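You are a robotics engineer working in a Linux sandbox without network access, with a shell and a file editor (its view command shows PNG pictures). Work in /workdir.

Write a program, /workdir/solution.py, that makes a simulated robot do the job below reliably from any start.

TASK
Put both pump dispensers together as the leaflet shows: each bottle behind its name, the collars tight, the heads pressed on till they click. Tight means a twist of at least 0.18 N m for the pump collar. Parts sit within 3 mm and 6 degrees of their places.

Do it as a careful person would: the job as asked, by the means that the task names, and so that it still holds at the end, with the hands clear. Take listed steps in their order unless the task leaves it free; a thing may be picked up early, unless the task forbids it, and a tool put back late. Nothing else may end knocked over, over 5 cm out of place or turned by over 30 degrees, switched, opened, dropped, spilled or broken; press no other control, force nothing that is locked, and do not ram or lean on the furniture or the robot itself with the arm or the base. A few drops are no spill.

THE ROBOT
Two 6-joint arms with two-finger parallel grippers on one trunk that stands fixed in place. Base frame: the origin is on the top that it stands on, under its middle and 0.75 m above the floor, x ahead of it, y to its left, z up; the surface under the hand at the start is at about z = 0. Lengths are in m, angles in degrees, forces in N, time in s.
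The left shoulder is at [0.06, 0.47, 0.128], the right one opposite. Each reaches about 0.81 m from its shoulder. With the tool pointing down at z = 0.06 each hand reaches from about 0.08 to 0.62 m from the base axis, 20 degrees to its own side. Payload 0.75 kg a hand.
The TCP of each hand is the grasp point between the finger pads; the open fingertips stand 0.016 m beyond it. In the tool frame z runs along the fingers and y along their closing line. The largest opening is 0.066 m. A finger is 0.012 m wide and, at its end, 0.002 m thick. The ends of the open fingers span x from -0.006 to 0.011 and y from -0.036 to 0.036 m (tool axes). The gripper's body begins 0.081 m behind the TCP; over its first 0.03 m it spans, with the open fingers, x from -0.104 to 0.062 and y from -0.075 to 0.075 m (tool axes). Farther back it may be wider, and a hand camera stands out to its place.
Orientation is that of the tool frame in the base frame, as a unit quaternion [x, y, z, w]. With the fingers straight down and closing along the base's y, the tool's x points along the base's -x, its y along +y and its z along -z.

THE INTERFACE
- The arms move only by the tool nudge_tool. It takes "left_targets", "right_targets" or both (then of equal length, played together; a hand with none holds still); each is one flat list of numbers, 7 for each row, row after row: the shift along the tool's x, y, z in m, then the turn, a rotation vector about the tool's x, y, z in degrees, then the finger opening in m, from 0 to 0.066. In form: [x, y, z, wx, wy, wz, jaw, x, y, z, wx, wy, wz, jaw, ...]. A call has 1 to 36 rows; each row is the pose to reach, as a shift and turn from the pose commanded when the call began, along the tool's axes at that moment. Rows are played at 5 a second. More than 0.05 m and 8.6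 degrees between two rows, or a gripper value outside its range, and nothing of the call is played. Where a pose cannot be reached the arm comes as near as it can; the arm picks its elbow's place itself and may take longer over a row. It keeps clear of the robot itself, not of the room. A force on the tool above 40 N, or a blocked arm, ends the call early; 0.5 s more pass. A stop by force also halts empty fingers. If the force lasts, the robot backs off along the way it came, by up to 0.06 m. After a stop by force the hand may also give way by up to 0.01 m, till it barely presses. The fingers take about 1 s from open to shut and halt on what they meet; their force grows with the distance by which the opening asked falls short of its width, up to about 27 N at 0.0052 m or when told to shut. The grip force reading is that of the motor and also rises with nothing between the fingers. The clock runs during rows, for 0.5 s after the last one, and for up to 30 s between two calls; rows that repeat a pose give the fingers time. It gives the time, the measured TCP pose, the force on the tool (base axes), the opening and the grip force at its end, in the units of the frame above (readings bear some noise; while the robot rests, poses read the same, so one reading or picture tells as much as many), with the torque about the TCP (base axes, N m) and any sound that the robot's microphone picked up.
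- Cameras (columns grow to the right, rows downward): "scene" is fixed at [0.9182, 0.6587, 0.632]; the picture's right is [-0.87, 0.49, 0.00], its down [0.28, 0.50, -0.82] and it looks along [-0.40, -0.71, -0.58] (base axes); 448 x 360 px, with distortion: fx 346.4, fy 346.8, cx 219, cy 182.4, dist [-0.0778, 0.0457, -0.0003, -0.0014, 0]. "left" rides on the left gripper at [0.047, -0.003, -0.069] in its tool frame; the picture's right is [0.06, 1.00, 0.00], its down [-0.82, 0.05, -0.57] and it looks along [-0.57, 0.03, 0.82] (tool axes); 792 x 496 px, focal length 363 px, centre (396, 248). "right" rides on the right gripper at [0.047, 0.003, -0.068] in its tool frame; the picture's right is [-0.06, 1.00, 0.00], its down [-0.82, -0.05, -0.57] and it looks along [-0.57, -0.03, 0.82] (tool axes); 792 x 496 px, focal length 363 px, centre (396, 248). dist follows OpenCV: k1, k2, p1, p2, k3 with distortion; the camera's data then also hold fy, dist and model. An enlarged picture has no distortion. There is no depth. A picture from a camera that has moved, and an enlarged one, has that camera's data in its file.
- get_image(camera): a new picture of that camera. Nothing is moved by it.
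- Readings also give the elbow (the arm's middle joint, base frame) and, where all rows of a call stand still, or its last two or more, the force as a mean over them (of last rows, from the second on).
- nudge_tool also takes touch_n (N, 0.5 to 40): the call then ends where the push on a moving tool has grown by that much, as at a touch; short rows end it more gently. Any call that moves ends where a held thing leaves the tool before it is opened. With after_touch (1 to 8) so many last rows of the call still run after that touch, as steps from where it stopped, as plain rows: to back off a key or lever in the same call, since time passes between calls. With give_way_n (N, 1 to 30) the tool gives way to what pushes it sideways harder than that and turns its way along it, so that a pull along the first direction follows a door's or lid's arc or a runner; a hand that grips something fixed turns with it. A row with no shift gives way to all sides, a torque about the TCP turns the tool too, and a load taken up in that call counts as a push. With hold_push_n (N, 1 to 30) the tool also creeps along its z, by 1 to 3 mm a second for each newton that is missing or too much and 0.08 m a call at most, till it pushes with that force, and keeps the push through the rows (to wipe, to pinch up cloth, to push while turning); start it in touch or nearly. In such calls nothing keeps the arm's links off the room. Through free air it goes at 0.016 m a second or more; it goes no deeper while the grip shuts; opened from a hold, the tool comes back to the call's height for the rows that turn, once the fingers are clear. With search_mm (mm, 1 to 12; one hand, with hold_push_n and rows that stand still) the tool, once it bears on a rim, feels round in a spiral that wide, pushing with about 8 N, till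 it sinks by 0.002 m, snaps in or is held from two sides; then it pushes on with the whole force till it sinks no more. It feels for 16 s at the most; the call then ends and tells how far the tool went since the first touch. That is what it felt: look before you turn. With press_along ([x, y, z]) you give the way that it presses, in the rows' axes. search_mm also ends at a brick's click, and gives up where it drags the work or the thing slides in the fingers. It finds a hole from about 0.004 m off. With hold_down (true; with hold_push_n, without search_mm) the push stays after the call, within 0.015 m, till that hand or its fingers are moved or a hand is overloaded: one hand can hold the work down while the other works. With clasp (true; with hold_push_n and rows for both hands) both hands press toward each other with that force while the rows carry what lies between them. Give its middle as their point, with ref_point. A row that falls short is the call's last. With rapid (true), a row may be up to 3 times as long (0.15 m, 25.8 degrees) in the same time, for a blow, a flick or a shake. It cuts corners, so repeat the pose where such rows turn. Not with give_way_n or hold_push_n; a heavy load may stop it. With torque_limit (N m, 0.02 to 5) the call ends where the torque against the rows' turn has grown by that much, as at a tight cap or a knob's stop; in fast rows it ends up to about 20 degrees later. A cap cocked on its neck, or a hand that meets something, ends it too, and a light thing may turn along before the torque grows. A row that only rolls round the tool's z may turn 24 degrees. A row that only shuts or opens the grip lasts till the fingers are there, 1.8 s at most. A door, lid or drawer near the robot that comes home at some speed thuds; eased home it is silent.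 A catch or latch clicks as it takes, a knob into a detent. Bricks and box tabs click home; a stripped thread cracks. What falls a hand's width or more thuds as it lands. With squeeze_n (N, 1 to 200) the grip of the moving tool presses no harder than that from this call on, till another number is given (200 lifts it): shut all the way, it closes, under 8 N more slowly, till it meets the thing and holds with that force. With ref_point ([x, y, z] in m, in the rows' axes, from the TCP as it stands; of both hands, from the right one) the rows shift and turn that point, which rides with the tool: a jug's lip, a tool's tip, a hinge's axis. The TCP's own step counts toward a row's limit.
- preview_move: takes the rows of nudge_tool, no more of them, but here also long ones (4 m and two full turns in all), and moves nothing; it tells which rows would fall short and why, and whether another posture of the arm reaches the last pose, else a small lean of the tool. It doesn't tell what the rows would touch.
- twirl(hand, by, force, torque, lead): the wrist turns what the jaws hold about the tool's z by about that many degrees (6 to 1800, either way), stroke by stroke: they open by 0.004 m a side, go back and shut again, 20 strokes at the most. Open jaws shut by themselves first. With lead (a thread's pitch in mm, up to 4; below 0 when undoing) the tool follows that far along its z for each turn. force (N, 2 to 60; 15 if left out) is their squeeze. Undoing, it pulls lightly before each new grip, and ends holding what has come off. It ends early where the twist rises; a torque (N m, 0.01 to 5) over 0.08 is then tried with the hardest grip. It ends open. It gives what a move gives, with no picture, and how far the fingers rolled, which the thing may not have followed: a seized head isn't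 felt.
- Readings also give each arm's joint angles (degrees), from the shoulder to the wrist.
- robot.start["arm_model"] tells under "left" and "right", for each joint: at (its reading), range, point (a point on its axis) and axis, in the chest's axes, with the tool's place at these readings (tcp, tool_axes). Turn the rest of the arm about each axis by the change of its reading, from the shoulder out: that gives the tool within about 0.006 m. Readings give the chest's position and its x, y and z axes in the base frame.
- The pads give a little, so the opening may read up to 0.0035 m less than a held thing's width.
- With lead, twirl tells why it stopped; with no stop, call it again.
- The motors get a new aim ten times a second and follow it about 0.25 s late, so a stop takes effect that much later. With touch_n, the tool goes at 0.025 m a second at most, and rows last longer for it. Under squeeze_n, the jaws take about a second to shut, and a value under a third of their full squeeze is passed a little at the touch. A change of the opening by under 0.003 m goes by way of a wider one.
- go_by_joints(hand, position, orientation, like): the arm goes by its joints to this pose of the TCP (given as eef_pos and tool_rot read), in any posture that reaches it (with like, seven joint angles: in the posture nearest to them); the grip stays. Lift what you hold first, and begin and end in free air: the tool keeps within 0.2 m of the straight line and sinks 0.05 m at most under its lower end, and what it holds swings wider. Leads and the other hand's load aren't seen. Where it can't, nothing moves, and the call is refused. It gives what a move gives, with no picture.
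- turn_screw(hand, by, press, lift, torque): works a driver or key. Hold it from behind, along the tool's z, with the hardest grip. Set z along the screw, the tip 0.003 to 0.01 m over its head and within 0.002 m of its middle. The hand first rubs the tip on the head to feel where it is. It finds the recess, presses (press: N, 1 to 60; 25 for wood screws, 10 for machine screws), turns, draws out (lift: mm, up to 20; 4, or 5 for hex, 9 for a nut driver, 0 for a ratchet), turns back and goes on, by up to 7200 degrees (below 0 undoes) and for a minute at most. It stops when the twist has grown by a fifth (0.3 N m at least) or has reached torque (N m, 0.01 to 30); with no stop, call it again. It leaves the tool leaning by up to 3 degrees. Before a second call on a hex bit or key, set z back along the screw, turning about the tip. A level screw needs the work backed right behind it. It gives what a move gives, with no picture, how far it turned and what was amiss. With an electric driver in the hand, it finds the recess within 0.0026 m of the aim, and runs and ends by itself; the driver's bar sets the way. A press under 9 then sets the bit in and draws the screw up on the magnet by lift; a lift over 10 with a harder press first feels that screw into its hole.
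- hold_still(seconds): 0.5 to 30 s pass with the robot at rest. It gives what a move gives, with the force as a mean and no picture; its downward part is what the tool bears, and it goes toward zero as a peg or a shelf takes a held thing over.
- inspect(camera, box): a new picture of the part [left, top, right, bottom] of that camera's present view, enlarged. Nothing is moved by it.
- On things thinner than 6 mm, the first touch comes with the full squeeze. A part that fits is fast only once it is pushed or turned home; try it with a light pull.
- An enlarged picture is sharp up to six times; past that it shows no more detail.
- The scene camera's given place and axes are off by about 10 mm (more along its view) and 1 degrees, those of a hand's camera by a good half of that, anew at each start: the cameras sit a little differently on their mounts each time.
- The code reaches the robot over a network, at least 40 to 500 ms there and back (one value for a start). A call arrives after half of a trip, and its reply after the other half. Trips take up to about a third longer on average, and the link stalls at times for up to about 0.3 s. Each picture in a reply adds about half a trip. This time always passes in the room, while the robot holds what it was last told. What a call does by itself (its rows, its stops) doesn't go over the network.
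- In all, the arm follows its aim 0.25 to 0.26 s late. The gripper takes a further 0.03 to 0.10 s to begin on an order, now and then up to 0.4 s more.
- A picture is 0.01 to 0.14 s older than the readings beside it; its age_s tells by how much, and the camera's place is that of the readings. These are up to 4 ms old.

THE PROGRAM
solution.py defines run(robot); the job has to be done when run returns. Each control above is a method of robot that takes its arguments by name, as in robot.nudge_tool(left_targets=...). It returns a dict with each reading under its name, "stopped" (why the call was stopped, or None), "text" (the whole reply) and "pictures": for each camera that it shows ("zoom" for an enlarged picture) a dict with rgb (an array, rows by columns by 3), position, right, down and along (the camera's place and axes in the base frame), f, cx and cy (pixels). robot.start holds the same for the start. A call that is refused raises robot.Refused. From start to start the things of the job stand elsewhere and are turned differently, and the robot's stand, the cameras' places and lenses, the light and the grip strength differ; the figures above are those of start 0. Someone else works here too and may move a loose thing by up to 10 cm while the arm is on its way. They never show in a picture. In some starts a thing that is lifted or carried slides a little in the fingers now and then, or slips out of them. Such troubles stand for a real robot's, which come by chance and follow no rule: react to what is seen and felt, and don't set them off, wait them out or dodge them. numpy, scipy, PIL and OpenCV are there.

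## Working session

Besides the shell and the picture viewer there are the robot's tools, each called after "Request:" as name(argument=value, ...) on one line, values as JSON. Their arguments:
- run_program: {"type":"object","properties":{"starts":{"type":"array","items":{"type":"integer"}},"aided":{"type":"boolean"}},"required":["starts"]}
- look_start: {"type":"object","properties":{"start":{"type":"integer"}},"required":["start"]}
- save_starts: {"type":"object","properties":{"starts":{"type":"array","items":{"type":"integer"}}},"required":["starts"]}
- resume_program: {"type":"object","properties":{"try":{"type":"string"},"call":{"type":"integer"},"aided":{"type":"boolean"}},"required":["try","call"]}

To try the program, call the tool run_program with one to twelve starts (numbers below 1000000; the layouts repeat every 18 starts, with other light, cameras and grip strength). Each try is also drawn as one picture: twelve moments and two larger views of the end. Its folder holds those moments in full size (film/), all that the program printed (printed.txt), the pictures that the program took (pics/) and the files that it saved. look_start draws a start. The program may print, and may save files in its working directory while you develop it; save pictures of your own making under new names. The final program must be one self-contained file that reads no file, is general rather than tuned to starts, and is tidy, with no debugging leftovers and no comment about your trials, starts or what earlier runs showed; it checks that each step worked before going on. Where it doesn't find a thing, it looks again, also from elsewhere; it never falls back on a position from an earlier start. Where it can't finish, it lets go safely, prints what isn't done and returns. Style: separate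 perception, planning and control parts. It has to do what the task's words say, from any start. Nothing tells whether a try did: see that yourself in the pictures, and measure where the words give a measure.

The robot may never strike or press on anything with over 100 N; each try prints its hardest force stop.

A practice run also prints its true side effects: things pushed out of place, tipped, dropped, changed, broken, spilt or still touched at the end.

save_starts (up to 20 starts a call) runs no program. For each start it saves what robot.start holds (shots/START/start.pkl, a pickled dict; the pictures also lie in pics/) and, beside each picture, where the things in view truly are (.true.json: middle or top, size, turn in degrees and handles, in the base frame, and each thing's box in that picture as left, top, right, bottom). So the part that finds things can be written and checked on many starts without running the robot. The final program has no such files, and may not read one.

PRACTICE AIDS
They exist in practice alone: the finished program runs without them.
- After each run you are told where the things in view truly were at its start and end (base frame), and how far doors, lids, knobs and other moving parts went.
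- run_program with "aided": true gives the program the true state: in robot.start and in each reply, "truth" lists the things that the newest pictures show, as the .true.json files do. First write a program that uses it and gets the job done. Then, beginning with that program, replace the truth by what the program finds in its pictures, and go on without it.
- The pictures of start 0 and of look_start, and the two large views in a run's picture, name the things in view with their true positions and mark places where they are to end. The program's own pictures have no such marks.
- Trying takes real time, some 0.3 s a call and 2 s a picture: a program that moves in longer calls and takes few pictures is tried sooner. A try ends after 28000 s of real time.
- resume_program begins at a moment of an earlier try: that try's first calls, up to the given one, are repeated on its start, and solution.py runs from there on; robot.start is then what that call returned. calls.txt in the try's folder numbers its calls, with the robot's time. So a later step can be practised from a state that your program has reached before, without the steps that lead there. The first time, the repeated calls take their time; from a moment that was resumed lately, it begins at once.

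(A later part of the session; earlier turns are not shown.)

```bash
cd /workdir/dev; cat src/f_perception.py src/g_planning.py src/h_arm.py
```

```text
# --------------------------------------------------------------------------
# Perception: the hand cameras, and finding things with them
# --------------------------------------------------------------------------

ARM_ERRORS = np.array([1.5, 1.2, 1.5, 3, 3, 2.5, 1, 1, 1, 0.4, 0.4, 0.4, 2])


def eye_of(picture):
    axes = np.array([picture["right"], picture["down"], picture["along"]], float).T
    return Pose(1000 * np.asarray(picture["position"]), Rotation.from_matrix(axes).as_matrix())


def likely_poses(view, shape, poses, shifts, step, keep):
    """The most promising of all these poses at all these shifts."""
    scores = np.array([scan(view, shape, pose, shifts, 1.1 * step) for pose in poses])
    return [poses[scores[:, i].argmax()].shifted(shifts[i]) for i in best_apart(shifts, scores.max(0), keep, 2.1 * step)]


def locate(view, shape, guess, span, sigmas, turns=(0,), step=None, keep=3):
    """The best match within `span` mm of a guess, at any of some turns about the vertical."""
    step = step or max(1.0, span / 14)
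    shifts = grid((span, step), (span, step), (min(sigmas[2], 3 * step), 3 * step))
    reaches = np.geomspace(np.clip(1.2 * step * view.scale_at(guess.p), 3, 9), 1.5, 6)
    starts = likely_poses(view, shape, [guess.turned(angle) for angle in turns], shifts, step, keep)
    return best_of([refine([(view, shape)], start, stiffness(sigmas), start.raised(guess.p[2] - start.p[2]), reaches)
                    for start in starts])


def tint(view, points):
    """The shares of red, green and blue where these points show."""
    colour = sample(view.smooth, view.project(points)[None])[0].mean(0) + 1
    return colour / colour.sum()


def scene_view(robot, point, span):
    """An enlarged picture of the surroundings of a point, by the scene camera."""
    whole = View(robot.start["pictures"]["scene"], eye_of(robot.start["pictures"]["scene"]))
    middle, half = whole.project(point), span * whole.scale_at(point)
    box = np.clip([middle - half, middle + half], 0, whole.size - 1)
    picture = robot.inspect(camera="scene", box=np.int32(box).ravel().tolist())["pictures"]["zoom"]
    return View(picture, eye_of(picture))


def name_contrast(view, holder):
    """The holder's turn that faces the camera, and the tint on its first pocket there less that on its second."""
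    facing = 0 if (holder.inverse() @ view.eye.p)[0] > 0 else 180
    match = locate(view, HOLDER, holder, 48, (20, 20, 12, 2, 2, 3), (-3, 0, 3), step=2)
    first, second = (tint(view, match.pose.turned(facing) @ (NAME_PLATE + (0, y, 0))) for y in (-POCKET_Y, POCKET_Y))
    return facing, (first - second) * (match.score > 0.45)


class HandCamera:
    """A hand's camera. It learns where it sits on the hand, and how far the arm's readings are off."""

    def __init__(self, robot, arm):
        self.robot, self.arm = robot, arm
        self.mount = self.told_mount = arm.pose.inverse() @ eye_of(robot.start["pictures"][arm.side])
        self.sightings = []

    def picture(self):
        picture = self.robot.get_image(camera=self.arm.side)["pictures"][self.arm.side]
        self.arm.joints = self.arm.nominal.joints(eye_of(picture) @ self.told_mount.inverse())
        return picture

    def view(self):
        view = View(self.picture(), self.arm.pose @ self.mount)
        for way in (-1, 1):
            view.mask(self.arm.pose @ np.delete(finger_corners(self.arm.gap, way), 5, 0), 3)
        return view

    def find_mount(self, shots):
        """Fits the camera's place to the fingers' edges, given (picture, gap) pairs; tells how well they match."""
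        sights = [(View(picture, self.told_mount), finger_edges(gap)) for picture, gap in shots]
        shifts = grid((11, 1), (11, 1), (24, 2)) @ self.told_mount.R.T
        scores = sum(scan(view, shape, Pose(), shifts, 1.0, most=70) for view, shape in sights)
        prior = stiffness([4, 4, 9, 0.5, 0.5, 0.5], self.told_mount.R)
        match = max((refine(sights, Pose(shifts[i]), prior, Pose(), reaches=(9, 6, 4, 3, 2, 2))
                     for i in best_apart(shifts, scores, 4, 2.5)), key=lambda match: match.score)
        self.mount = match.pose.inverse() @ self.told_mount
        return match.score

    def add_sighting(self, name, height, match):
        """Fits the arm's errors so that things seen from several places lie still and level; tells this one's pose."""
        spread = np.linalg.inv(match.info / 4 + 1e-4 * np.eye(6)) + np.diag(np.repeat([0.3, 0.07], 3) ** 2)
        self.sightings.append((name, height, self.arm.joints, self.arm.pose.inverse() @ match.pose,
                               np.linalg.cholesky(np.linalg.inv(spread)).T))
        level, places = {}, [self.arm.nominal.pose(sighting[2]).p for sighting in self.sightings]
        for key, z, joints, seen, _ in self.sightings:
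            level[key] = (self.arm.model.pose(joints) @ seen).standing(z)

        def unpack(x):
            steps = x[len(ARM_ERRORS):].reshape(-1, 3)
            return (Kinematics(self.arm.side, x[:len(ARM_ERRORS)]),
                    {key: pose.stepped((dx, dy, 0, 0, 0, angle)) for (key, pose), (dx, dy, angle) in zip(level.items(), steps)})

        def misfit(x):
            model, poses = unpack(x)
            rows = [x[:len(ARM_ERRORS)] / ARM_ERRORS]
            for (key, _, joints, seen, trust), told in zip(self.sightings, places):
                tool = model.pose(joints)
                rows += [trust @ (tool @ seen).step_from(poses[key]), (tool.p - told) / 6]
            return np.concatenate(rows)

        first = np.concatenate([self.arm.model.errors, np.zeros(3 * len(level))])
        fit = least_squares(lambda change: misfit(first + change), 0 * first, loss="soft_l1", f_scale=2, ftol=1e-3)
        self.arm.model, poses = unpack(first + fit.x)
        return poses


class Bench:
    """What one hand has seen of the things, in its own arm's reckoning."""

    def __init__(self, camera, assembly):
        self.camera, self.arm, self.assembly = camera, camera.arm, assembly
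        self.side, self.inward = self.arm.side, -SIDES[self.arm.side]
        self.tray = self.holder = self.names = None
        self.bottle_tints = []
        self.loose = {}             # the poses of the parts that wait for their turn
        self.lost = set()           # those of them that have got away unseen
        self.load = None            # the kind of part that is in the fingers
        self.held = None            # its pose in the tool's frame
        self.offset = np.zeros(3)   # how far the next seat lies beside the pocket's axis

    def seat(self, kind):
        return (self.holder @ self.assembly.seat(self.side, kind)).upright().shifted(self.offset)

    def bulks(self, without=None):
        """Points on each of the things that stand about."""
        return ([self.tray @ stand_bulk(kind, self.inward) for kind in STANDS if kind is not without]
                + [pose @ kind.bulk for kind, pose in self.loose.items() if kind is not without]
                + ([self.holder @ self.assembly.bulk()] if self.holder and without is not HOLDER else []))

    def bulk(self, without=None):
        return np.vstack(self.bulks(without))

    def bulk_around(self):
        """Points on all but this hand's dispenser."""
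        bulk = self.bulk()
        return bulk[level_length(bulk - self.seat(BOTTLE).p) > 47]

    def floor_at(self, point):
        place = (self.tray.inverse() @ point)[:2] * (1, self.inward)
        return TRAY_TOP if np.all((place > TRAY_LOW) & (place < TRAY_HIGH)) else 0.0

    def see_tray(self, guess, span, turns):
        """Looks for the laden tray, and learns the arm's errors by it."""
        homes = {kind: home_on_tray(kind, self.inward) for kind in KINDS}
        laden = Shape([tray_shape(self.inward)]
                      + [Placed(kind.shape, home) for kind, home in homes.items() if kind is not SPRING], 3.5)
        view = self.camera.view()
        match = locate(view, laden, guess, span, (15, 15, 10, 3, 3, 4), turns, step=min(span / 9, 4))
        if match.score > 0.4:
            body = match.pose @ column(14, 30, 60)
            if view.shows(body).all():
                self.bottle_tints.append(tint(view, body))
            self.tray = self.camera.add_sighting("tray", TRAY_TOP, match)["tray"]
            self.loose = {kind: self.tray @ home for kind, home in homes.items()}
        return match.score > 0.4

    def search_holder(self):
        """The likeliest pose of the holder anywhere between the trays, or None."""
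        view, shape = self.camera.view(), self.assembly.shape()
        yaw = self.holder.yaw if self.holder else 0
        turns, least = (range(-42, 43, 6), 0.4) if self.assembly.parts() else (range(-90, 90, 6), 0.5)
        match = best_of([locate(view, shape, Pose((x, y, 0), about_z(yaw)), 60, (20, 20, 2, 1, 1, 6), turns, step=3, keep=1)
                         for x in (410, 530, 650) for y in (-120, 0, 120)])
        pose = Pose(match.pose.p * (1, 1, 0), about_z(yaw + wrap(match.pose.yaw - yaw, 180)))
        return pose if match.score > least else None

    def see_holder(self, view, span):
        """Follows the holder within `span` mm; tells the match, or None if too little of it shows."""
        shape, guess = self.assembly.shape(), self.holder.standing(0)
        if len(view.outline(shape, guess)[0]) < 100:
            return None
        turns, least = grid((span / 3, 3))[:, 0], 0.28 if self.assembly.parts() else 0.5
        match = locate(view, shape, guess, span, (span / 2, span / 2, 1.5, 0.5, 0.5, 2), turns, keep=3 if span > 5 else 1)
        if match.score < 1.2 * least:
            match = best_of([match, locate(view, shape, guess, max(span, 10), (10, 10, 5, 2, 2, 2), turns, keep=5)])
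        if match.score < least:
            raise HolderMoved("the holder has moved")
        self.holder = match.pose
        return match

    def level_by_holder(self):
        """Learns the arm's errors where the work is done, and looks for names on the holder's near side."""
        view = self.camera.view()
        match = self.see_holder(view, 24)
        self.names = name_contrast(view, self.holder)
        if match:
            poses = self.camera.add_sighting(len(self.camera.sightings), 0, match)
            self.holder = list(poses.values())[-1]

    def see_part(self, kind, span, angle):
        """Follows a loose part within `span` mm and an angle; tells whether it is there."""
        view = self.camera.view()
        view.covers = [Placed(tray_shape(self.inward), self.tray), Placed(self.assembly.shape(), self.holder)]
        view.covers += [Placed(other.shape, pose) for other, pose in self.loose.items() if other is not kind]
        turns = kind.turns(angle, 4)
        match = locate(view, kind.shape, self.loose[kind], span, (6, 6, 1.2, 1, 1, 8 if len(turns) > 1 else 2), turns)
        there = match.score > 0.35 and np.linalg.norm(match.pose.p - self.loose[kind].p) < 1.3 * span + 2
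        if there:
            self.loose[kind] = match.pose
        return there

    def search_part(self, kind, around):
        """Looks for a part in the free room far around a place; tells whether it found it."""
        view = self.camera.view()
        for points in self.bulks(kind):
            view.mask(points, 1)
        match = locate(view, kind.shape, around.standing(TRAY_TOP + kind.home[2]), 140, (9, 9, 5, 1, 1, 8),
                       kind.turns(180, 8), step=max(1.5, kind.width / 12), keep=8)
        found = match.score > 0.35 and level_length(self.bulk(kind) - match.pose.p).min() > kind.width / 2 - 4
        if found:
            pose, middle = match.pose.upright(), UP * kind.height / 2
            at_home = level_length(pose.p - (self.tray @ home_on_tray(kind, self.inward)).p) < 8
            floor = self.floor_at(pose.p) + kind.home[2] * at_home
            self.loose[kind] = Pose(view.on_plane(view.project(pose @ middle), floor + middle[2]) - middle, pose.R)
        return found

    def note_grip(self, kind, pose):
        """The part is now in the middle between the fingers."""
        held = self.arm.pose.inverse() @ pose
        self.load, self.held = kind, held.shifted((0, -(held @ (UP * kind.grip))[1], 0))

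    def note_release(self):
        """A part that is let go over its seat drops into it; only the head has to be pressed on first."""
        kind, pose, fitted = self.load, self.arm.pose @ self.held, self.assembly.fitted[self.side]
        if kind not in fitted + [HEAD] and level_length(pose.p - self.seat(kind).p) < 7:
            fitted.append(kind)
        if kind not in fitted:
            self.loose[kind] = pose
            if not self.holds():
                self.lost.add(kind)
        self.load = self.held = None

    def holds(self):
        return self.load is not None and 0.6 * self.load.width < self.arm.gap < self.load.width + 3

    def see_held(self):
        """Finds how the part now sits in the fingers; gives the view, with the part as a cover."""
        kind, view, tool = self.load, self.camera.view(), self.arm.pose
        if not self.holds():
            raise Trouble(f"the {kind.name} is not in the fingers")
        guess, pinch = tool @ self.held, tool @ PINCH

        def drawn(start):
            prior = stiffness((1.2, 0.4, 1.2, 1, 3, 3), tool.R, pinch - start.p)
            return refine([(view, kind.shape)], start, prior, reaches=(7, 5, 3.5, 2.5, 2, 1.5))

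        most_tip, most_slide = (0, 4) if kind is BALL else (24, 9)
        tipped = [(guess @ Pose(R=about_z(spin))).swung(tip * tool.R[:, 1], pinch)
                  for tip, spin in grid((most_tip, 6), (18 * bool(kind.period), 6))]
        slides = grid((most_slide, 1), (0, 1), (most_slide, 1)) @ tool.R.T
        slid = best_of([drawn(start) for start in likely_poses(view, kind.shape, tipped, slides, 1, 2)])
        match = best_of([drawn(guess @ Pose(R=about_z(spin))) for spin in kind.turns(0, 1)])
        match = slid if slid.score > 1.15 * match.score else match
        self.held = tool.inverse() @ match.pose @ Pose(R=about_z(0 if kind.period else guess.yaw - match.pose.yaw))
        return view.covered_by(Placed(kind.shape, match.pose))

    def see_seat(self, span):
        """Finds the held part, the holder, and the top of the part that the held one goes into or over."""
        view = self.see_held()
        self.see_holder(view, span)
        if self.load in GUIDES:
            self.see_axis(view, GUIDES[self.load])
        if self.load is HEAD and self.rise(HEAD, self.arm.pose @ self.held) > HEAD.entry - 1:
            self.see_stem(view)

    def rest_of(self, kind):
        return Placed(self.assembly.shape(without=(self.side, kind)), self.holder)

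    def see_axis(self, view, guide, most_rise=0.5):
        match, top = self.match_fitted(view, guide, (2, 2, most_rise, 1, 1, 1)), UP * guide.height
        if match.count > 40 and match.score > 0.39:
            self.offset = (match.pose @ top - self.holder @ self.assembly.seat(self.side, guide) @ top) * (1, 1, 0)
< truncated lines 276-384 >
...) for pose, height in zip(poses, ramps)] + [goal]


def plan_look(model, mount, point, swerve, distance, bulk):
    """A tool pose whose camera shows a point from above, turned by about `swerve` from the arm's own heading."""
    sight, options = mount.p + about_y(-23) @ UP * distance, []
    for change, tilt in itertools.product(range(-45, 46, 15), range(-10, 36, 5)):
        axes = tool_axes(model.heading_to(point) + swerve + change, tilt)
        tool = clear_of(bulk, Pose(point - axes @ sight, axes))
        options.append((abs(change) / 5 + tilt / 3 + 2 * shortfall(model.margin(tool), 20)
                        + 4 * shortfall(room_for_arm(model, tool), 35), tool))
    return min(options, key=lambda option: option[0])[1]


def plan_fit(model, kind, held, seat):
    """The best turn on its seat for a part that is held so, and what speaks against it."""
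    def askew(angle):
        return abs(wrap(bearing((seat.turned(angle) @ held.inverse()).R[:, 1]) - 90 - model.heading_to(seat.p)))

    angle = min(np.arange(0, 360, kind.period or 10), key=lambda angle: askew(angle) + kind.period / 2 * (angle > 0))
    above = seat.turned(angle).raised(max(45, 120 - kind.seat) if kind is not BOTTLE else 60) @ held.inverse()
    return angle, askew(angle) / 8 + 2 * shortfall(model.margin(above), 15)


def plan_grip(model, kind, pose, seat, bulk, gap):
    """The tool's axes for taking a standing part."""
    point, options = pose @ (UP * kind.grip), []
    for tilt, swerve in itertools.product((16, 22, 28, 34, 40), range(-90, 91, 15)):
        tool = pinching(point, tool_axes(model.heading_to(point) + swerve, tilt))
        if min(model.margin(tool), model.margin(tool.raised(60))) > 0:
            cost = (abs(tilt - 22) / 2 + abs(swerve) / 7 + 0.5 * shortfall(model.joints(tool)[2], 62)
                    + 4 * shortfall(min(room_for_hand(tool, gap, bulk), room_for_arm(model, tool)), 12)
                    + plan_fit(model, kind, tool.inverse() @ pose, seat)[1])
            options.append((cost, tool.R))
    if not options:
        raise Trouble(f"the {kind.name} is out of reach")
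    return min(options, key=lambda option: option[0])[1]


def plan_twist(model, tool, point, bulk, gap, most):
    """The tool's turns about the vertical through a point, clockwise and step by step, as far as there is room."""
    def possible(angle):
        pose = tool.swung(UP * angle, point)
        return model.margin(pose) > 14 and min(room_for_hand(pose, gap, bulk), room_for_arm(model, pose)) > 8

    before, after = (list(itertools.takewhile(possible, range(2 * way, most * way, 4 * way))) for way in (1, -1))
    return before[::-1] + after


def plan_stroke(model, point, bulk, gap):
    """The tool's axes, step by step, for a long turn of the collar."""
    for tilt in (20, 26, 32):
        axes = tool_axes(model.heading_to(point), tilt)
        angles = plan_twist(model, pinching(point, axes), point, bulk, gap, 70)
        if len(angles) > 15:
            return [about_z(angle) @ axes for angle in angles]
    raise Trouble("there is no room to turn the collar")


def plan_regrip(model, place, bulk, gap, lean):
    """The tool's axes for taking hold of a fitted part from behind the spout, with room to lean it back."""
    options = []
    for tilt, swerve in itertools.product(range(18, 63, 4), range(-45, 46, 15)):
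        grip = pinching(place.p, tool_axes(place.yaw + swerve, tilt))
        tools = [grip, grip.raised(25), grip.swung(-lean * place.R[:, 1], place.p)]
        room = min(min(room_for_hand(tool, gap, bulk), room_for_arm(model, tool)) for tool in tools)
        margin = min(map(model.margin, tools))
        options.append((tilt / 2 + abs(swerve * lean) / 80 + abs(wrap(place.yaw + swerve - model.heading_to(place.p))) / 7
                        + shortfall(margin, 25) + 9 * shortfall(margin, 5) + 4 * shortfall(room, 12), grip.R))
    return min(options, key=lambda option: option[0])[1]


@dataclass
class Handle:
    """A grip by which the holder can be slid."""
    tool: Pose          # in the holder's frame
    width: float
    retreat: np.ndarray
    cost: float

    @property
    def gap(self):
        return min(self.width + 22, JAW_OPEN)


def holder_handles(assembly):
    """Across both middle walls or on a single wall where pockets are empty, else on the bottles' bodies."""
    filled = [assembly.pockets[side].p[1] for side, kinds in assembly.fitted.items() if kinds]
    low, wall = POCKET_TOP - 9, (POCKET_IN + POCKET_OUT) / 2
    if not filled:
        for tilt in range(20, 56, 5):
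            yield Handle(pinching(UP * low, tool_axes(0, tilt)), 2 * (POCKET_Y - POCKET_IN), UP * 40, 0)
    for y, heading in itertools.product((-POCKET_Y, POCKET_Y), (-90, 0, 90)):
        if y in filled:
            for tilt in (55, 62, 70):
                yield Handle(pinching(np.array([0, y, POCKET_TOP + 26]), tool_axes(heading, tilt)), 50,
                             about_z(heading) @ (-60, 0, 25), 20)
        else:
            for way, tilt in itertools.product((-1, 1), range(20, 57, 6)):
                point = about_z(heading) @ (0, way * wall, low) + (0, y, 0)
                yield Handle(pinching(point, tool_axes(heading, tilt)), POCKET_OUT - POCKET_IN, UP * 40, 40)


def plan_slide(models, assembly, holder, goal, bulk):
    """The side, the handle and the share of the way by which the holder is best brought toward a goal."""
    step, options, own = goal.step_from(holder), [], assembly.bulk()
    tall = np.vstack([own[own[:, 2] > 100], -UP * 100])
    for (side, model), handle in itertools.product(models.items(), holder_handles(assembly)):
        def tools(share):
            return [holder.stepped(step * share) @ handle.tool.shifted(way) for way in (0, handle.retreat)]

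        def possible(share):
            return all(model.margin(tool) > 3 and np.abs(model.joints(tool)[[3, 5]]).max() < 125
                       and room_for_hand(tool, handle.gap, bulk) > 3 for tool in tools(share))

        if room_for_hand(handle.tool, handle.gap, tall) > 5:
            shares = list(itertools.takewhile(possible, np.linspace(0, 1, 11)))
            if len(shares) > 1:
                lever = abs(np.cross(unit(step[:3]), holder.R @ (handle.tool @ PINCH))[2])
                room = min(room_for_arm(model, tool) for share in shares for tool in tools(share))
                options.append((handle.cost + 0.5 * lever - 200 * shares[-1] + 10 * shortfall(room, 5)
                                + shortfall(model.margin(holder @ handle.tool), 25), side, handle, shares[-1]))
    if not options:
        raise Trouble("the holder cannot be gripped where it stands")
    return min(options, key=lambda option: option[0])[1:]


# --------------------------------------------------------------------------
# Control: moving a soft arm with friction in its joints
# --------------------------------------------------------------------------

ROW_SHIFT, ROW_TURN, ROWS_PER_CALL = 48.0, 8.3, 36
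JOINT_STIFFNESS = np.radians([43, 265, 227, 78, 37, 10.4])


class Arm:
    """One arm: where it is, where it has been told to be, and the rows that move it."""

    def __init__(self, robot, side):
        self.robot, self.side = robot, side
        self.nominal, self.model = Kinematics(side), Kinematics(side)
        self.aim = None
        self.jaw = JAW_OPEN
        self.bias = np.zeros(6)
        self.heard = ""
        self.read(robot.start)

    @property
    def pose(self):
        return self.model.pose(self.joints)

    def read(self, reply):
        mirror = -SIDES[self.side]
        joints = np.delete(reply[f"{self.side}_joint angles"], 2) * [mirror, 1, 1, mirror, 1, mirror]
        told = Pose(1000 * np.asarray(reply[f"{self.side}_eef_pos"]),
                    Rotation.from_quat(reply[f"{self.side}_tool_rot"]).as_matrix())
        trust = 1 / np.repeat([0.1, 0.05], 3)
        slopes = self.nominal.jacobian(joints) * trust[:, None]
        self.joints = joints + np.linalg.solve(slopes.T @ slopes + np.eye(6) / 0.03 ** 2,
                                               slopes.T @ (trust * told.step_from(self.nominal.pose(joints))))
        self.gap = 1000 * reply[f"{self.side}_finger_gap"]
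        self.heard += " ".join(line for line in reply.get("text", "").splitlines() if line.startswith("heard"))
        self.force = np.asarray(reply[f"{self.side}_ft_force"], float)
        self.torque = np.asarray(reply[f"{self.side}_wrist_torque"], float)

    def lag(self, joints, ways=0):
        """How far each joint stays off its command: its sag under gravity, and friction against the way it moves."""
        tool, points, axes = self.nominal.chain(joints)
        load = sum(mass * np.cross(place - points, -UP) * (np.arange(6) < carriers)[:, None]
                   for mass, place, carriers in ((1.45, points[2], 2), (0.4, points[3], 3), (0.22, tool.p, 6)))
        sag = (load * axes).sum(1) * 0.00981 / JOINT_STIFFNESS
        return self.bias + sag - ways * (np.array([0.28, 0.4, 0.3, 0.09, 0.08, 0.22]) + 0.27 * np.abs(sag))

    def take_command(self):
        """Gives the arm a known command, from which all later rows are reckoned."""
        self.bias = np.zeros(6)
        self.aim = np.clip(self.joints - self.lag(self.joints), JOINT_LOW - 5, JOINT_HIGH)
        command = self.nominal.pose(self.aim)
        self.read(self.robot.go_by_joints(hand=self.side, position=(command.p / 1000).tolist(),
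                                          orientation=Rotation.from_matrix(command.R).as_quat().tolist()))

    def rows_between(self, start, end):
        step = self.nominal.pose(end).step_from(self.nominal.pose(start))
        if np.linalg.norm(step[:3]) < ROW_SHIFT and np.linalg.norm(step[3:]) < ROW_TURN:
            return [end]
        return self.rows_between(start, (start + end) / 2) + self.rows_between((start + end) / 2, end)

    def play(self, aims, rest=0, **options):
        """Plays joint commands, each in as many rows as it needs, and then `rest` rows that stand still."""
        track = [self.aim]
        for aim in np.clip(aims, JOINT_LOW - 5, JOINT_HIGH + 1.5):
            track += self.rows_between(track[-1], aim)
        track = track[1:] + track[-1:] * rest
        while track:
            back, rows = self.nominal.pose(self.aim).inverse(), []
            for aim in track[:ROWS_PER_CALL]:
                step = back @ self.nominal.pose(aim)
                if np.linalg.norm(rotvec_of(step.R)) > 170:
                    break
                rows.append([*step.p / 1000, *rotvec_of(step.R), np.clip(self.jaw / 1000, 0, 0.066)])
            reply = self.robot.nudge_tool(**{f"{self.side}_targets": np.ravel(rows).tolist()}, **options)
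            self.read(reply)
            self.aim, track = track[len(rows) - 1], track[len(rows):]
            if "commanded pose is now" in reply["text"]:
                self.take_command()
            if reply["stopped"]:
                raise Stopped(f"a move was stopped ({reply['stopped']})")

    def strain(self, joints, force):
        """How far the joints must be commanded beyond their places for the fingertips to press with a force."""
        return np.degrees(np.dot(force, self.model.jacobian(joints, PINCH)[:3])) / 1000 / JOINT_STIFFNESS

    def aims_through(self, poses, speed, force):
        """Joint commands that draw the tool along straight lines through the poses, at `speed` mm a row."""
        path, start = [self.joints], self.pose
        for pose in poses:
            step = pose.step_from(start)
            count = max(np.linalg.norm(step[:3]) / speed, np.linalg.norm(step[3:]) / 7)
            path += [self.model.joints(start.stepped(step * share)) for share in np.linspace(0, 1, int(count) + 2)[1:]]
            start = pose
        aims, ways = [], np.zeros(6)
        for before, joints in zip(path, path[1:]):
            ways = np.clip(ways + (joints - before) / 0.08, -1, 1)
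            aims.append(joints - self.lag(joints, ways) + self.strain(joints, force))
        return aims

    def go(self, *poses, speed=38.0, jaw=None, rest=1, force=(0, 0, 0), **options):
        if self.model.margin(poses[-1]) < -8:
            raise Trouble(f"the {self.side} arm does not reach that far")
        self.jaw = self.jaw if jaw is None else jaw
        self.play(self.aims_through(poses, speed, force), rest, **options)

    def set_jaw(self, jaw, **options):
        """Opens or shuts the fingers, with the arm slack where it stands."""
        self.jaw = jaw
        self.play([self.joints - self.lag(self.joints)], rest=2 if jaw else 5, **options)

    def miss(self, goal, point=PINCH):
        """The shift of a point of the tool, and the turn, that are left to the goal."""
        return (goal @ Pose(point)).step_from(self.pose @ Pose(point))

    def drag(self, goal):
        """Takes the tool to a goal against the friction of what it holds."""
        self.go(goal, speed=10, force=5 * unit(self.miss(goal)[:3] * (1, 1, 0)))
        for _ in range(4):
            miss = self.miss(goal)
            if np.hypot(*miss[:2]) < 5 and abs(miss[5]) < 2.5:
                return
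            aim = self.aim + np.clip(self.model.joints(goal) - self.joints, -1.5, 1.5)
            self.play(np.linspace(self.aim, aim, 3)[1:], rest=1)

    def settle(self, goal, point=PINCH, across=0.7, rise=1.2, angle=1.2, tries=12):
        """Brings a point of the tool exactly to its goal, moving as few joints as the tolerances allow."""
        trust = 1 / np.array([0.55 * across, 0.55 * across, rise, angle, angle, angle])
        urge = np.zeros(6)
        for attempt in range(tries + 1):
            miss = self.miss(goal, point)
            worst = max(level_length(miss) / across, abs(miss[2]) / rise, np.linalg.norm(miss[3:]) / (1.3 * angle))
            there = worst < 1 + 0.1 * max(attempt - 5, 0)
            if there or attempt == tries:
                return there
            slopes = self.model.jacobian(self.joints, point) * trust[:, None]
            for used in ([3], [4], [1], [3, 4], [1, 4], [1, 3], [3, 4, 5], [1, 3, 4, 5], [0, 3, 4, 5], [0, 1, 3, 4, 5],
                         [1, 2, 3, 4, 5], [0, 1, 2, 3, 4, 5]):
                change = np.zeros(6)
                change[used] = np.linalg.lstsq(slopes[:, used], miss * trust, rcond=None)[0]
                if np.linalg.norm(miss * trust - slopes @ change) < 0.95:
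                    break
            change /= max(1, np.abs(change).max() / 5)
            before, ways = self.joints, np.sign(change) * (np.abs(change) > 0.04)
            urge *= urge * ways > 0
            self.play([before + change - self.lag(before + change, ways) + urge], rest=1)
            moved = self.joints - before
            self.bias += 0.3 * (np.abs(moved) > 0.15) * (self.joints - self.aim - self.lag(self.joints, np.sign(moved)))
            stuck = moved * ways < 0.4 * np.abs(change)
            urge = np.where(stuck, np.clip(urge + 0.1 * ways + 0.3 * change, -0.8, 0.8), 0)
```

```bash
cd /workdir/runs; for s in 101 91 103; do echo == $s; awk '/grip_holder/{n++} n>=3' 028_start$s/log.txt | grep -v "locate\|PIC" | cut -c1-250 | head -22; done; grep -h search_holder 028_*/log.txt | sed 's/.*TRUE//' | cut -c1-22 | uniq | tr '\n' ' '
```

```text
== 101
 873  1479 grip_holder c(438 -45 z105..133 y-159 l0) s p(439 -45 z117..161 y-92 l1) h(455 -44 z152..174 y2 l0) | c(436 47 z105..133 y-209 l0) s p(435 47 z117..161 y-208 l0) h(451 47 z152..175 y2 l1) 1.2s
 874  1482    push [ 3.91 -3.12  0.  ] miss [ 0.12 -1.83 -1.36 -0.09  0.29 -0.08] lag6 -0.21 F [-15.2   2.9   1.9] T [0.12 0.04 0.32] gap 49.5
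 874  1482 drag [ 0.12 -1.83 -1.36 -0.09  0.29 -0.08] 
 882  1498 name_contrast (180, array([-0., -0.,  0.], dtype=float32)) 
 886  1505 name_contrast (180, array([-1.07,  0.18,  0.89], dtype=float32)) 
 890  1514 match_fitted guide collar [502.9 -91.7 z105.6 y3.2 l0.4] sc 0.67 n 160 TRUE(504 -92 z105..133 y-159 l0) 
 890  1514 match_fitted done head [503.9 -93.2 z152.0 y4.3 l2.0] sc 0.82 n 224 TRUE(521 -92 z151..174 y4 l2) 
 890  1514 see_head right [-0.19 -2.22  0.01  1.87  0.67  1.18] c(504 -92 z105..133 y-159 l0) s p(505 -92 z116..161 y-90 l1) h(521 -92 z151..174 y4 l2) 1.8s
 890  1514 plan_regrip right tilt 22 swerve 30 
 892  1518 match_fitted done head [503.3 -93.4 z152.7 y4.1 l2.0] sc 0.79 n 225 TRUE(521 -92 z151..174 y4 l2) 0.6s
 892  1518 match_fitted guide collar [502.7 -91.9 z105.6 y3.2 l0.4] sc 0.53 n 124 TRUE(504 -92 z105..133 y-159 l0) 
 895  1522 settle take_fitted 2  [-0.04 -0.07 -0.83 -0.02  0.06  0.06]
 897  1524 see_held held head [503.5 -92.9 z151.7 y4.3 l1.5] sc 0.83 n 146 TRUE(520 -92 z151..174 y4 l1) at [ 2.53  0.07 14.62] gap 23.8 
 897  1524 match_fitted guide collar [502.7 -91.8 z105.1 y3.5 l0.7] sc 0.63 n 157 TRUE(504 -92 z105..133 y-159 l0) 
 897  1524 plan_twist [46, -26] 
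 898  1528    push [0. 0. 0.] miss [ 0.29  0.49  1.09  0.46 -0.02  0.04] lag6 0.40 F [-11.6  -7.6  -4.6] T [ 0.02 -0.08 -0.06] gap 23.8
 899  1534    push [-0. -0. -3.] miss [ 0.35 -0.09  0.05  0.14 -0.19 -0.04] lag6 -0.34 F [-7.5 -9.6 -0.4] T [ 0.08 -0.01  0.12] gap 23.8
 900  1537    push [0. 0. 0.] miss [-0.41 -0.35  1.36  0.09  0.13 -0.06] lag6 0.23 F [ 9.9 11.   1.4] T [-0.07 -0.01 -0.05] gap 23.8
 901  1537 see_held held head [502.7 -91.7 z153.8 y3.6 l0.4] sc 0.84 n 146 TRUE(520 -91 z154..176 y4 l0) at [ 2.61  0.06 14.68] gap 23.8 
 901  1537 match_fitted guide collar [502.6 -92.0 z105.3 y3.5 l0.3] sc 0.66 n 158 TRUE(504 -92 z105..133 y-157 l0) 
 902  1539    push [-0. -0. -1.] miss [ 0.04  0.84  0.91 -0.05 -0.06  0.14] lag6 -0.13 F [9.6 9.1 3.5] T [-0.03  0.1   0.  ] gap 23.4
 903  1539 see_held held head [501.2 -92.7 z151.5 y3.5 l1.4] sc 0.84 n 141 TRUE(518 -92 z152..175 y4 l1) at [ 2.57  0.08 14.77] gap 23.4 
== 91
 888  1867 grip_holder c(435 -59 z105..133 y-170 l1) s p(435 -59 z117..161 y-168 l2) h(450 -58 z152..175 y-2 l1) | c(438 33 z105..133 y-222 l0) s p(438 32 z116..161 y-261 l2) h(454 31 z152..175 y-4 l1) 0.9s
 889  1869    push [1.64 4.72 0.  ] miss [-9.84  8.33 -0.49  0.23  0.33  1.95] lag6 0.03 F [ -8.  -12.    1.6] T [-0.05 -0.05 -0.53] gap 49.2
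 892  1874 drag [-1.13 -2.42 -0.8  -0.3   0.36 -0.01] 
 900  1894 name_contrast (180, array([ 0., -0., -0.], dtype=float32)) 
 904  1904 name_contrast (180, array([-0.,  0.,  0.], dtype=float32)) 
 908  1914 match_fitted guide collar [449.8 -36.8 z104.2 y12.6 l0.8] sc 0.71 n 162 TRUE(446 -37 z105..133 y-156 l0) 
 908  1914 match_fitted done head [450.3 -33.5 z151.6 y12.2 l4.9] sc 0.79 n 217 TRUE(462 -30 z149..175 y12 l5) 
 908  1914 see_head right [ 0.51  2.94  0.04 -4.82  1.05 -0.34] c(446 -37 z105..133 y-156 l0) s p(446 -36 z116..162 y-154 l6) h(462 -30 z149..175 y12 l5) 1.7s
 908  1914 plan_regrip right tilt 22 swerve 30 
 910  1918 match_fitted done head [450.2 -33.6 z152.2 y12.2 l5.1] sc 0.81 n 223 TRUE(462 -30 z149..175 y12 l5) 
 910  1918 match_fitted guide collar [449.7 -37.0 z104.4 y12.6 l0.8] sc 0.62 n 122 TRUE(446 -37 z105..133 y-156 l0) 
 912  1923 settle take_fitted 1  [ 0.01  0.42 -0.5   0.06 -0.16 -0.01]
 914  1926 see_held held head [450.9 -33.9 z151.9 y11.9 l4.6] sc 0.85 n 138 TRUE(462 -30 z150..175 y12 l5) at [ 2.96 -0.14 14.06] gap 23.7 
 914  1926 match_fitted guide collar [450.1 -36.7 z104.0 y12.7 l0.5] sc 0.65 n 157 TRUE(446 -37 z105..133 y-156 l0) 
 914  1926 plan_twist [46, -42] 
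 915  1931    push [0. 0. 0.] miss [ 1.62 -0.55  0.45  0.1  -0.2  -0.19] lag6 0.22 F [-10.8  -9.1  -4.1] T [ 0.   -0.06 -0.08] gap 23.7
 916  1936    push [-0. -0. -3.] miss [-0.11  1.04 -1.43  0.03 -0.16 -0.07] lag6 -0.52 F [ -6.3 -11.2   0.7] T [0.08 0.02 0.06] gap 23.7
 917  1940    push [0. 0. 0.] miss [ 0.29 -0.55  0.45  0.05  0.28  0.05] lag6 0.47 F [7.8 9.7 2.2] T [-0.11  0.07 -0.05] gap 23.7
 918  1940 see_held held head [450.0 -36.4 z153.3 y12.6 l0.1] sc 0.84 n 138 TRUE(461 -33 z154..176 y13 l0) at [ 3.12 -0.11 14.12] gap 23.7 
 918  1940 match_fitted guide collar [450.3 -36.5 z103.9 y12.9 l0.7] sc 0.62 n 158 TRUE(446 -37 z105..133 y-156 l0) 
 919  1943    push [-0. -0. -1.] miss [ 0.51 -0.65 -1.03 -0.16  0.05  0.2 ] lag6 0.55 F [0.2 0.9 5.2] T [-0.1   0.1  -0.06] gap 23.7
 920  1943 see_held held head [450.4 -36.3 z151.4 y12.7 l0.1] sc 0.84 n 138 TRUE(462 -33 z152..174 y13 l0) at [ 3.11 -0.11 14.14] gap 23.7 
== 103
 918  1653 grip_holder c(449 -50 z105..133 y-169 l0) s p(449 -50 z116..161 y-82 l3) h(464 -50 z151..176 y3 l3) | c(446 42 z105..133 y-219 l0) s p(446 41 z117..161 y-190 l1) h(462 42 z152..174 y3 l1) 1.2s
 919  1657    push [ 4.65 -1.83  0.  ] miss [-5.69  5.97 -0.01  0.3   0.23  1.51] lag6 0.13 F [-19.8  -1.6   0.4] T [0.05 0.12 0.17] gap 49.0
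 923  1662 drag [-5.95  6.98 -0.23 -0.43  0.15  0.88] 
 931  1677 name_contrast (180, array([-0.07,  0.05,  0.02], dtype=float32)) 
 935  1686 name_contrast (180, array([-0.54,  0.32,  0.23], dtype=float32)) 
 939  1695 match_fitted guide collar [577.9 -102.3 z104.6 y5.4 l1.0] sc 0.80 n 168 TRUE(571 -101 z105..133 y-168 l0) 
 939  1695 match_fitted done head [576.6 -103.7 z151.9 y4.2 l2.9] sc 0.81 n 212 TRUE(586 -102 z151..176 y4 l3) 
 939  1695 see_head right [-1.13 -1.04  0.01  1.71 -2.29 -1.19] c(571 -101 z105..133 y-168 l0) s p(571 -102 z116..161 y-81 l3) h(586 -102 z151..176 y4 l3) 1.4s
 943  1704 match_fitted guide collar [561.6 -9.3 z104.8 y5.6 l0.6] sc 0.71 n 172 TRUE(562 -10 z105..133 y-216 l0) 
 943  1704 match_fitted done head [564.3 -9.0 z151.5 y7.0 l3.0] sc 0.76 n 216 TRUE(581 -8 z149..175 y7 l3) 
 943  1704 see_head left [ 1.25  1.07  0.01 -0.98  2.81  1.39] c(562 -10 z105..133 y-216 l0) s p(563 -10 z116..161 y-186 l5) h(581 -8 z149..175 y7 l3) 1.4s
 945  1710 straighten_heads DONE 3.0s
 946  1710 return_holder END [] 8.7s
 946  1710 cpu 151.025356149
(522 -65 z0..38 y-2 l0 (593 -55 z0..38 y16 l0 (547 15 z0..38 y0 l0)  (535 -8 z0..38 y2 l0)  (451 5 z0..38 y-15 l0) (430 28 z0..38 y25 l0) (558 -20 z0..38 y33 l0 (450 -14 z0..38 y15 l0 (619 -3 z0..38 y18 l0) (532 38 z0..38 y-2 l0) (445 -21 z0..38 y38 l0 (502 1 z0..38 y-6 l0)  (427 -11 z0..38 y-26 l 
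```

```bash
cd /workdir/dev; sed -n 268,320p src/f_perception.py; sed -n 1,66p src/g_planning.py; cat src/e_kinematics.py | sed -n 30,71p
```

```text
    def rest_of(self, kind):
        return Placed(self.assembly.shape(without=(self.side, kind)), self.holder)

    def see_axis(self, view, guide, most_rise=0.5):
        match, top = self.match_fitted(view, guide, (2, 2, most_rise, 1, 1, 1)), UP * guide.height
        if match.count > 40 and match.score > 0.39:
            self.offset = (match.pose @ top - self.holder @ self.assembly.seat(self.side, guide) @ top) * (1, 1, 0)

    def see_stem(self, view):
        """Moves the seat from the axis to the tip of the piston, which may lean."""
        seat, top = self.seat(PISTON), UP * PISTON.height
        match = refine([(view.covered_by(self.rest_of(PISTON)), PISTON.shape)], seat,
                       stiffness((0.4, 0.4, 0.4, 2, 2, 1), pivot=UP * 5), reaches=(8, 6, 4, 3, 2, 1.5))
        self.offset = self.offset + (match.pose @ top - seat @ top) * (1, 1, 0)

    def match_fitted(self, view, kind, sigmas):
        """Matches a part near its seat, as far as the rest of the assembly lets it show."""
        view, seat = view.covered_by(self.rest_of(kind)), self.holder @ self.assembly.seat(self.side, kind)
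        foot = self.holder @ self.assembly.seat(self.side, PISTON).p
        turns = grid(*[(9 * (kind in (PISTON, HEAD)), 3)] * 2, (10 * (kind is HEAD), 10))
        starts = likely_poses(view, kind.shape, [seat.swung(rotvec, foot) for rotvec in turns],
                              grid((sigmas[0], 1), (sigmas[1], 1), (sigmas[2], 1.5)), 1, 3)
        return best_of([refine([(view, kind.shape)], start, stiffness(sigmas, pivot=UP * kind.height),
                               reaches=(6, 4, 3, 2, 1.5)) for start in [seat.shifted(self.offset)] + starts])

    def see_fitted(self, kind, most_rise=9):
        """The pose of a part that has been let go on its seat, or None if it does not show there."""
        view, sigmas = self.camera.view(), (3, 3, most_rise, 2, 2, 2)
        match = self.match_fitted(view, kind, sigmas)
        if match.score < 0.35:
            self.see_holder(view, 20)
            match = self.match_fitted(view, kind, sigmas)
        if kind is HEAD:
            self.see_axis(view, COLLAR)
        return match.pose if match.score > 0.3 and self.rise(kind, match.pose) > -6 else None

    def see_head(self):
        """How far the fitted head is shifted and turned from where it belongs on the collar."""
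        view = self.camera.view()
        self.see_holder(view, 20)
        self.see_axis(view, COLLAR)
        match, seat, middle = self.match_fitted(view, HEAD, (3, 3, 3, 3, 3, 3)), self.seat(HEAD), UP * HEAD.height / 2
        if match.score < 0.35:
            raise Trouble("the head does not show on its dispenser")
        place = view.on_plane(view.project(match.pose @ middle), (seat @ middle)[2]) - match.pose.R @ middle
        return Pose(place, match.pose.R).step_from(seat)

    def rise(self, kind, pose):
        """How far a part stands over its seat."""
        return (self.holder.inverse() @ pose.p)[2] - POCKET_FLOOR - kind.seat


# --------------------------------------------------------------------------
# Planning: grips that can be reached and leave room for the hand
# --------------------------------------------------------------------------

WORK_PLACE = Pose((445, -5, 0))


def box_corners(low, high):
    return np.array(list(itertools.product(*zip(low, high))), float)


HAND_BODY = [box_corners((-104, -35, -130), (30, 35, -81)), box_corners((-35, -70, -111), (25, 70, -69)),
             box_corners((25, -22, -111), (64, 22, -62))]
BODY_FACES = [ConvexHull(corners).equations for corners in HAND_BODY]
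FINGER_FACES = ConvexHull(finger_corners(0, 1)).equations


def pinching(point, axes):
    """The tool's pose with the middle of its fingertips at a point."""
    return Pose(point - axes @ PINCH, axes)


def room_for_hand(tool, gap, bulk):
    """About how far the hand stays from these points, and its body from the trays."""
    local = tool.inverse() @ bulk
    beside = np.column_stack([local[:, 0], np.abs(local[:, 1]) - gap / 2, local[:, 2]])
    gaps = [(points @ faces[:, :3].T + faces[:, 3]).max(1).min()
            for points, faces in [(beside, FINGER_FACES)] + [(local, faces) for faces in BODY_FACES]]
    return min(*gaps, (tool @ np.vstack(HAND_BODY))[:, 2].min() - TRAY_TOP)


def room_for_arm(model, tool):
    """About how far the arm and the hand stay from the strip behind the work, where the leaflet stands."""
    elbow, wrist = model.chain(model.joints(tool))[1][2:4]
    links = np.vstack([along(model.shoulder + UP * 35, elbow + UP * 35, 8), elbow, along(elbow, wrist, 8)])
    rooms = []
    for points, radius in ((links, 30), (tool @ np.vstack(HAND_BODY), 0)):
        x, y, z = points.T
        rooms.append(np.max([z - 265, 0.95 * (x - 345) + 0.32 * z, np.abs(y + 35) - 295], axis=0).min() - radius)
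    return min(rooms)


def shortfall(value, wanted):
    return max(0.0, wanted - value)


def clear_of(bulk, tool, hanging=0.0):
    """The pose, raised till the hand and what hangs from it pass over all that stands near."""
    top = bulk[level_length(bulk - tool.p) < 65, 2].max(initial=TRAY_TOP)
    tool = tool.raised(shortfall(tool.p[2], top + 33 + hanging))
    while room_for_hand(tool, JAW_OPEN, bulk) < 20:
        tool = tool.raised(10)
    return tool


def plan_route(model, start, goal, bulk, hanging):
    """Poses that lead up, across and down to a goal, no higher than the things on the way ask for."""
    step = goal.step_from(start)
    count = 2 + int(max(level_length(step) / 32, np.linalg.norm(step[3:]) / 25))
    poses = [clear_of(bulk, start.stepped(step * share * (1, 1, 0, 1, 1, 1)).raised(min(step[2], 0) * share), hanging)
             for share in np.linspace(0, 1, count)]
    heights = [pose.p[2] for pose in poses] + [goal.p[2]]
    ramps = [max(height - 35 * max(abs(i - k) - 1, 0) for k, height in enumerate(heights)) for i in range(count)]
    return [model.eased(pose.raised(height - pose.p[2])) for pose, height in zip(poses, ramps)] + [goal]


        fore = upper @ about_y(q[2]) @ about_z(q[3])
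        hand = fore @ about_y(q[4]) @ about_z(q[5])
        elbow = self.shoulder + upper @ ELBOW
        wrist = elbow + FOREARM * fore[:, 2]
        return (Pose(wrist + HAND * hand[:, 2], hand) @ self.flange,
                np.array([self.shoulder, self.shoulder, elbow, wrist, wrist, wrist]),
                np.array([UP, upper[:, 1], upper[:, 1], fore[:, 2], fore[:, 1], hand[:, 2]]))

    def pose(self, joints):
        return self.chain(joints)[0]

    def jacobian(self, joints, point=(0, 0, 0)):
        """How a point of the tool shifts, and the tool turns, for a degree of each joint."""
        tool, points, axes = self.chain(joints)
        return np.vstack([np.radians(np.cross(axes, tool @ point - points)).T, axes.T])

    def joints(self, pose):
        pose = pose @ self.flange.inverse()
        wrist = pose.p - HAND * pose.R[:, 2] - self.shoulder
        span, upper, bend = np.linalg.norm(wrist), np.linalg.norm(ELBOW), np.arctan2(ELBOW[0], ELBOW[2])
        lift = np.arccos(np.clip((span ** 2 + upper ** 2 - FOREARM ** 2) / (2 * upper * span), -1, 1))
        fold = np.arccos(np.clip((span ** 2 - upper ** 2 - FOREARM ** 2) / (2 * upper * FOREARM), -1, 1))
        arm = np.degrees([np.arctan2(wrist[1], wrist[0]), np.arccos(wrist[2] / span) - lift - bend, fold + bend])
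        rest = (about_z(arm[0]) @ about_y(arm[1] + arm[2])).T @ pose.R
        hand = np.arctan2([rest[1, 2], np.hypot(*rest[:2, 2]), rest[2, 1]], [rest[0, 2], rest[2, 2], -rest[2, 0]])
        return np.concatenate([arm, np.degrees(hand)]) - self.errors[:6]

    def margin(self, pose):
        """Degrees left before a joint's limit or a straight wrist; below zero if out of reach."""
        q = self.joints(pose)
        return min((q - JOINT_LOW).min(), (JOINT_HIGH - q).min(), q[4] - 10)

    def eased(self, pose):
        """The pose, tipped outward as far as it takes to keep the elbow bent."""
        across = about_z(self.heading_to(pose.p))[:, 1]
        poses = [Pose(pose.p, turn(-across * angle) @ pose.R) for angle in range(0, 41, 2)]
        return next((pose for pose in poses if self.joints(pose)[2] > 40), poses[-1])

    def heading_to(self, point):
        return bearing(np.asarray(point) - self.shoulder)
```

```bash
cd /workdir/runs; awk '/grip_holder/{n++} n>=3' 028_start101/log.txt | grep "see_head left\|plan_twist\|plan_regrip\|settle\|stand_head" | cut -c1-210 | sed -n 4,50p; awk '/grip_holder/{n++} n>=3' 028_start101/log.txt | grep -v "locate\|PIC\|match_f" | cut -c1-170 | sed -n 38,54p
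```

```text
 903  1539 settle stand_head 0  [-0.33  0.3  -0.41 -0.09 -0.16 -0.32]
 909  1550 see_head left [ 3.16  0.85  0.08 -1.34  6.8   0.76] c(498 -1 z105..133 y-209 l0) s p(499 0 z115..162 y-206 l8) h(518 1 z146..175 y4 l7) 1.8s
 909  1550 plan_regrip left tilt 38 swerve -45 
 913  1558 settle take_fitted 1  [-0.97  0.67 -0.51  0.05  0.44  0.2 ]
 915  1559 plan_twist [34, -46] 
 921  1575 settle stand_head 0  [-0.44 -0.17 -0.4   0.47  0.41  0.08]
 931  1594 see_head left [ 3.38  0.15  0.04  0.45  4.82 -2.84] c(498 0 z105..133 y-208 l0) s p(500 0 z116..162 y-208 l8) h(518 -1 z147..175 y0 l6) 1.5s
 931  1594 plan_regrip left tilt 38 swerve -45 
 935  1601 settle take_fitted 1  [ 0.43 -0.2  -0.98  0.07  0.48 -0.03]
 937  1603 plan_twist [30, -46] 
 944  1620 settle stand_head 1  [ 0.26  0.16 -0.5   0.55 -0.14  0.15]
 954  1638 see_head left [ 3.54 -0.16  0.08  2.1   6.76  0.83] c(498 0 z105..133 y-209 l0) s p(499 0 z116..162 y-202 l8) h(518 0 z146..176 y4 l8) 1.8s
 954  1638 plan_regrip left tilt 38 swerve -45 
 958  1646 settle take_fitted 1  [-0.08 -0.81  1.06  0.09 -0.31  0.28]
 960  1647 plan_twist [38, -46] 
 967  1665 settle stand_head 1  [-0.04  0.09 -0.43  0.06 -0.21  0.02]
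 977  1684 see_head left [ 2.49 -0.47  0.04  1.93  4.62 -0.94] c(498 0 z105..133 y-208 l0) s p(499 -1 z116..162 y-203 l6) h(518 -1 z147..176 y2 l6) 1.5s
 977  1684 plan_regrip left tilt 38 swerve -45 
 981  1691 settle take_fitted 1  [-0.08  0.43 -0.36 -0.07 -0.11  0.  ]
 983  1693 plan_twist [34, -46] 
 995  1716 settle stand_head 6  [ 0.03  0.06 -0.2   0.7   0.13  0.35]
1005  1734 see_head left [ 3.16  0.66  0.08 -0.07  6.91 -0.11] c(498 0 z105..133 y-208 l0) s p(500 0 z116..162 y-200 l8) h(519 0 z146..176 y3 l8) 1.7s
1005  1734 plan_regrip left tilt 38 swerve -45 
1009  1741 settle take_fitted 1  [ 0.83 -0.5   0.86 -0.12 -0.13 -0.1 ]
1011  1743 plan_twist [34, -46] 
1018  1760 settle stand_head 1  [ 0.23 -0.31 -0.52  0.11 -0.23 -0.06]
1028  1779 see_head left [3.23 0.76 0.06 0.5  6.21 1.21] c(498 0 z105..133 y-208 l0) s p(500 0 z116..162 y-198 l8) h(519 1 z147..175 y4 l7) 1.7s
1028  1779 plan_regrip left tilt 38 swerve -45 
1034  1788 settle take_fitted 3  [-1.12  0.33 -1.04  0.29  0.67  0.06]
1036  1790 plan_twist [34, -46] 
1045  1810 settle stand_head 3  [-0.33 -0.1  -0.44  0.38  0.18 -0.03]
1055  1828 see_head left [ 3.52 -0.16  0.06  1.19  5.72 -0.67] c(498 0 z105..133 y-208 l0) s p(500 0 z116..162 y-198 l8) h(519 0 z147..176 y2 l7) 1.6s
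1055  1828 plan_regrip left tilt 38 swerve -45 
1059  1836 settle take_fitted 1  [ 0.72 -0.1  -0.56 -0.23 -0.01 -0.11]
1061  1838 plan_twist [34, -46] 
1069  1856 settle stand_head 2  [-0.16 -0.22 -0.63  0.1   0.12  0.  ]
1079  1875 see_head left [ 2.25 -0.59  0.04  2.33  4.23  1.49] c(498 0 z105..133 y-208 l0) s p(499 -1 z116..162 y-194 l6) h(517 0 z148..176 y4 l6) 1.6s
1079  1875 plan_regrip left tilt 38 swerve -45 
1085  1884 settle take_fitted 3 FAILED [-1.14  0.58 -2.72  0.29  0.37  0.14]
1087  1886 plan_twist [38, -46] 
1094  1903 settle stand_head 1  [ 0.08 -0.09 -0.61  0.31 -0.15  0.18]
1104  1921 see_head left [ 3.34 -0.5   0.06  1.14  5.96  0.4 ] c(498 0 z105..133 y-209 l0) s p(499 0 z116..162 y-194 l8) h(518 0 z146..176 y3 l7) 1.4s
1104  1921 plan_regrip left tilt 38 swerve -45 
1109  1929 settle take_fitted 2  [-0.49  0.79 -0.44  0.07  0.15  0.06]
1111  1931 plan_twist [38, -46] 
1117  1947 settle stand_head 0  [-0.23 -0.4  -0.4   0.17  0.11 -0.04]
1127  1966 see_head left [ 0.08  0.75  0.   -0.37  0.36 -2.36] c(498 -1 z105..133 y-209 l0) s p(498 0 z116..161 y-194 l2) h(514 0 z151..174 y1 l1) 1.7s
 940  1616    push [0. 0. 0.] miss [-0.28 -0.48  0.33 -0.09 -0.2  -0.07] lag6 0.34 F [-6.1  8.3 -2.5] T [-0.07 -0.01 -0.07] gap 23.8
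 941  1616 see_held held head [498.8 0.3 z154.0 y3.1 l0.2] sc 0.79 n 117 TRUE(514 1 z154..177 y4 l1) at [ 3.41 -0.19 14.83] gap 23.8 
 942  1618    push [-0. -0. -1.] miss [-0.68 -0.39 -0.24  0.26  0.11  0.05] lag6 0.26 F [ 8.5 -8.1  1.3] T [ 0.04  0.12 -0.04] gap 23.8
 943  1618 see_held held head [496.7 0.8 z151.9 y3.4 l1.7] sc 0.79 n 117 TRUE(512 2 z152..175 y4 l1) at [ 3.52 -0.17 14.68] gap 23.8 
 944  1620 settle stand_head 1  [ 0.26  0.16 -0.5   0.55 -0.14  0.15]
 950  1630 see_head right [ 0.17 -0.53  0.   -0.94  0.82  0.21] c(503 -92 z105..133 y-157 l0) s p(504 -92 z117..161 y-90 l1) h(520 -91 z151..174 y3 l1) 1.5s
 954  1638 see_head left [ 3.54 -0.16  0.08  2.1   6.76  0.83] c(498 0 z105..133 y-209 l0) s p(499 0 z116..162 y-202 l8) h(518 0 z146..176 y4 l8) 1.8s
 954  1638 plan_regrip left tilt 38 swerve -45 
 958  1646 settle take_fitted 1  [-0.08 -0.81  1.06  0.09 -0.31  0.28]
 960  1647 see_held held head [502.7 -1.1 z152.0 y3.8 l7.1] sc 0.75 n 119 TRUE(519 -1 z146..176 y3 l8) at [ 2.38  0.06 12.87] gap 24.2 
 960  1647 plan_twist [38, -46] 
 961  1652    push [0. 0. 0.] miss [-0.37  0.47 -0.1   0.16 -0.41  0.07] lag6 0.70 F [-7.1 12.3 -3.1] T [-0.04  0.05 -0.1 ] gap 24.2
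 962  1657    push [-0. -0. -3.] miss [-0.11 -0.13 -0.91  0.02  0.21  0.09] lag6 -0.08 F [-9.6  6.8  1.5] T [-0.01 -0.04  0.13] gap 24.2
 963  1660    push [0. 0. 0.] miss [ 0.37  0.18 -0.22  0.09  0.1   0.27] lag6 0.62 F [-6.   8.2 -1.8] T [-0.05 -0.01 -0.04] gap 24.2
 964  1660 see_held held head [497.8 -0.1 z154.8 y2.5 l0.4] sc 0.73 n 118 TRUE(514 0 z155..177 y2 l1) at [ 2.78  0.01 12.91] gap 24.2 
 965  1663    push [-0. -0. -1.] miss [-1.34 -1.86  0.28 -0.18 -0.06 -0.28] lag6 0.08 F [-3.5  6.4  0.4] T [-0.07 -0.03 -0.06] gap 24.2
 966  1663 see_held held head [498.6 1.1 z151.8 y4.6 l0.0] sc 0.73 n 117 TRUE(514 2 z152..174 y4 l1) at [ 2.76  0.1  12.95] gap 24.2 
```

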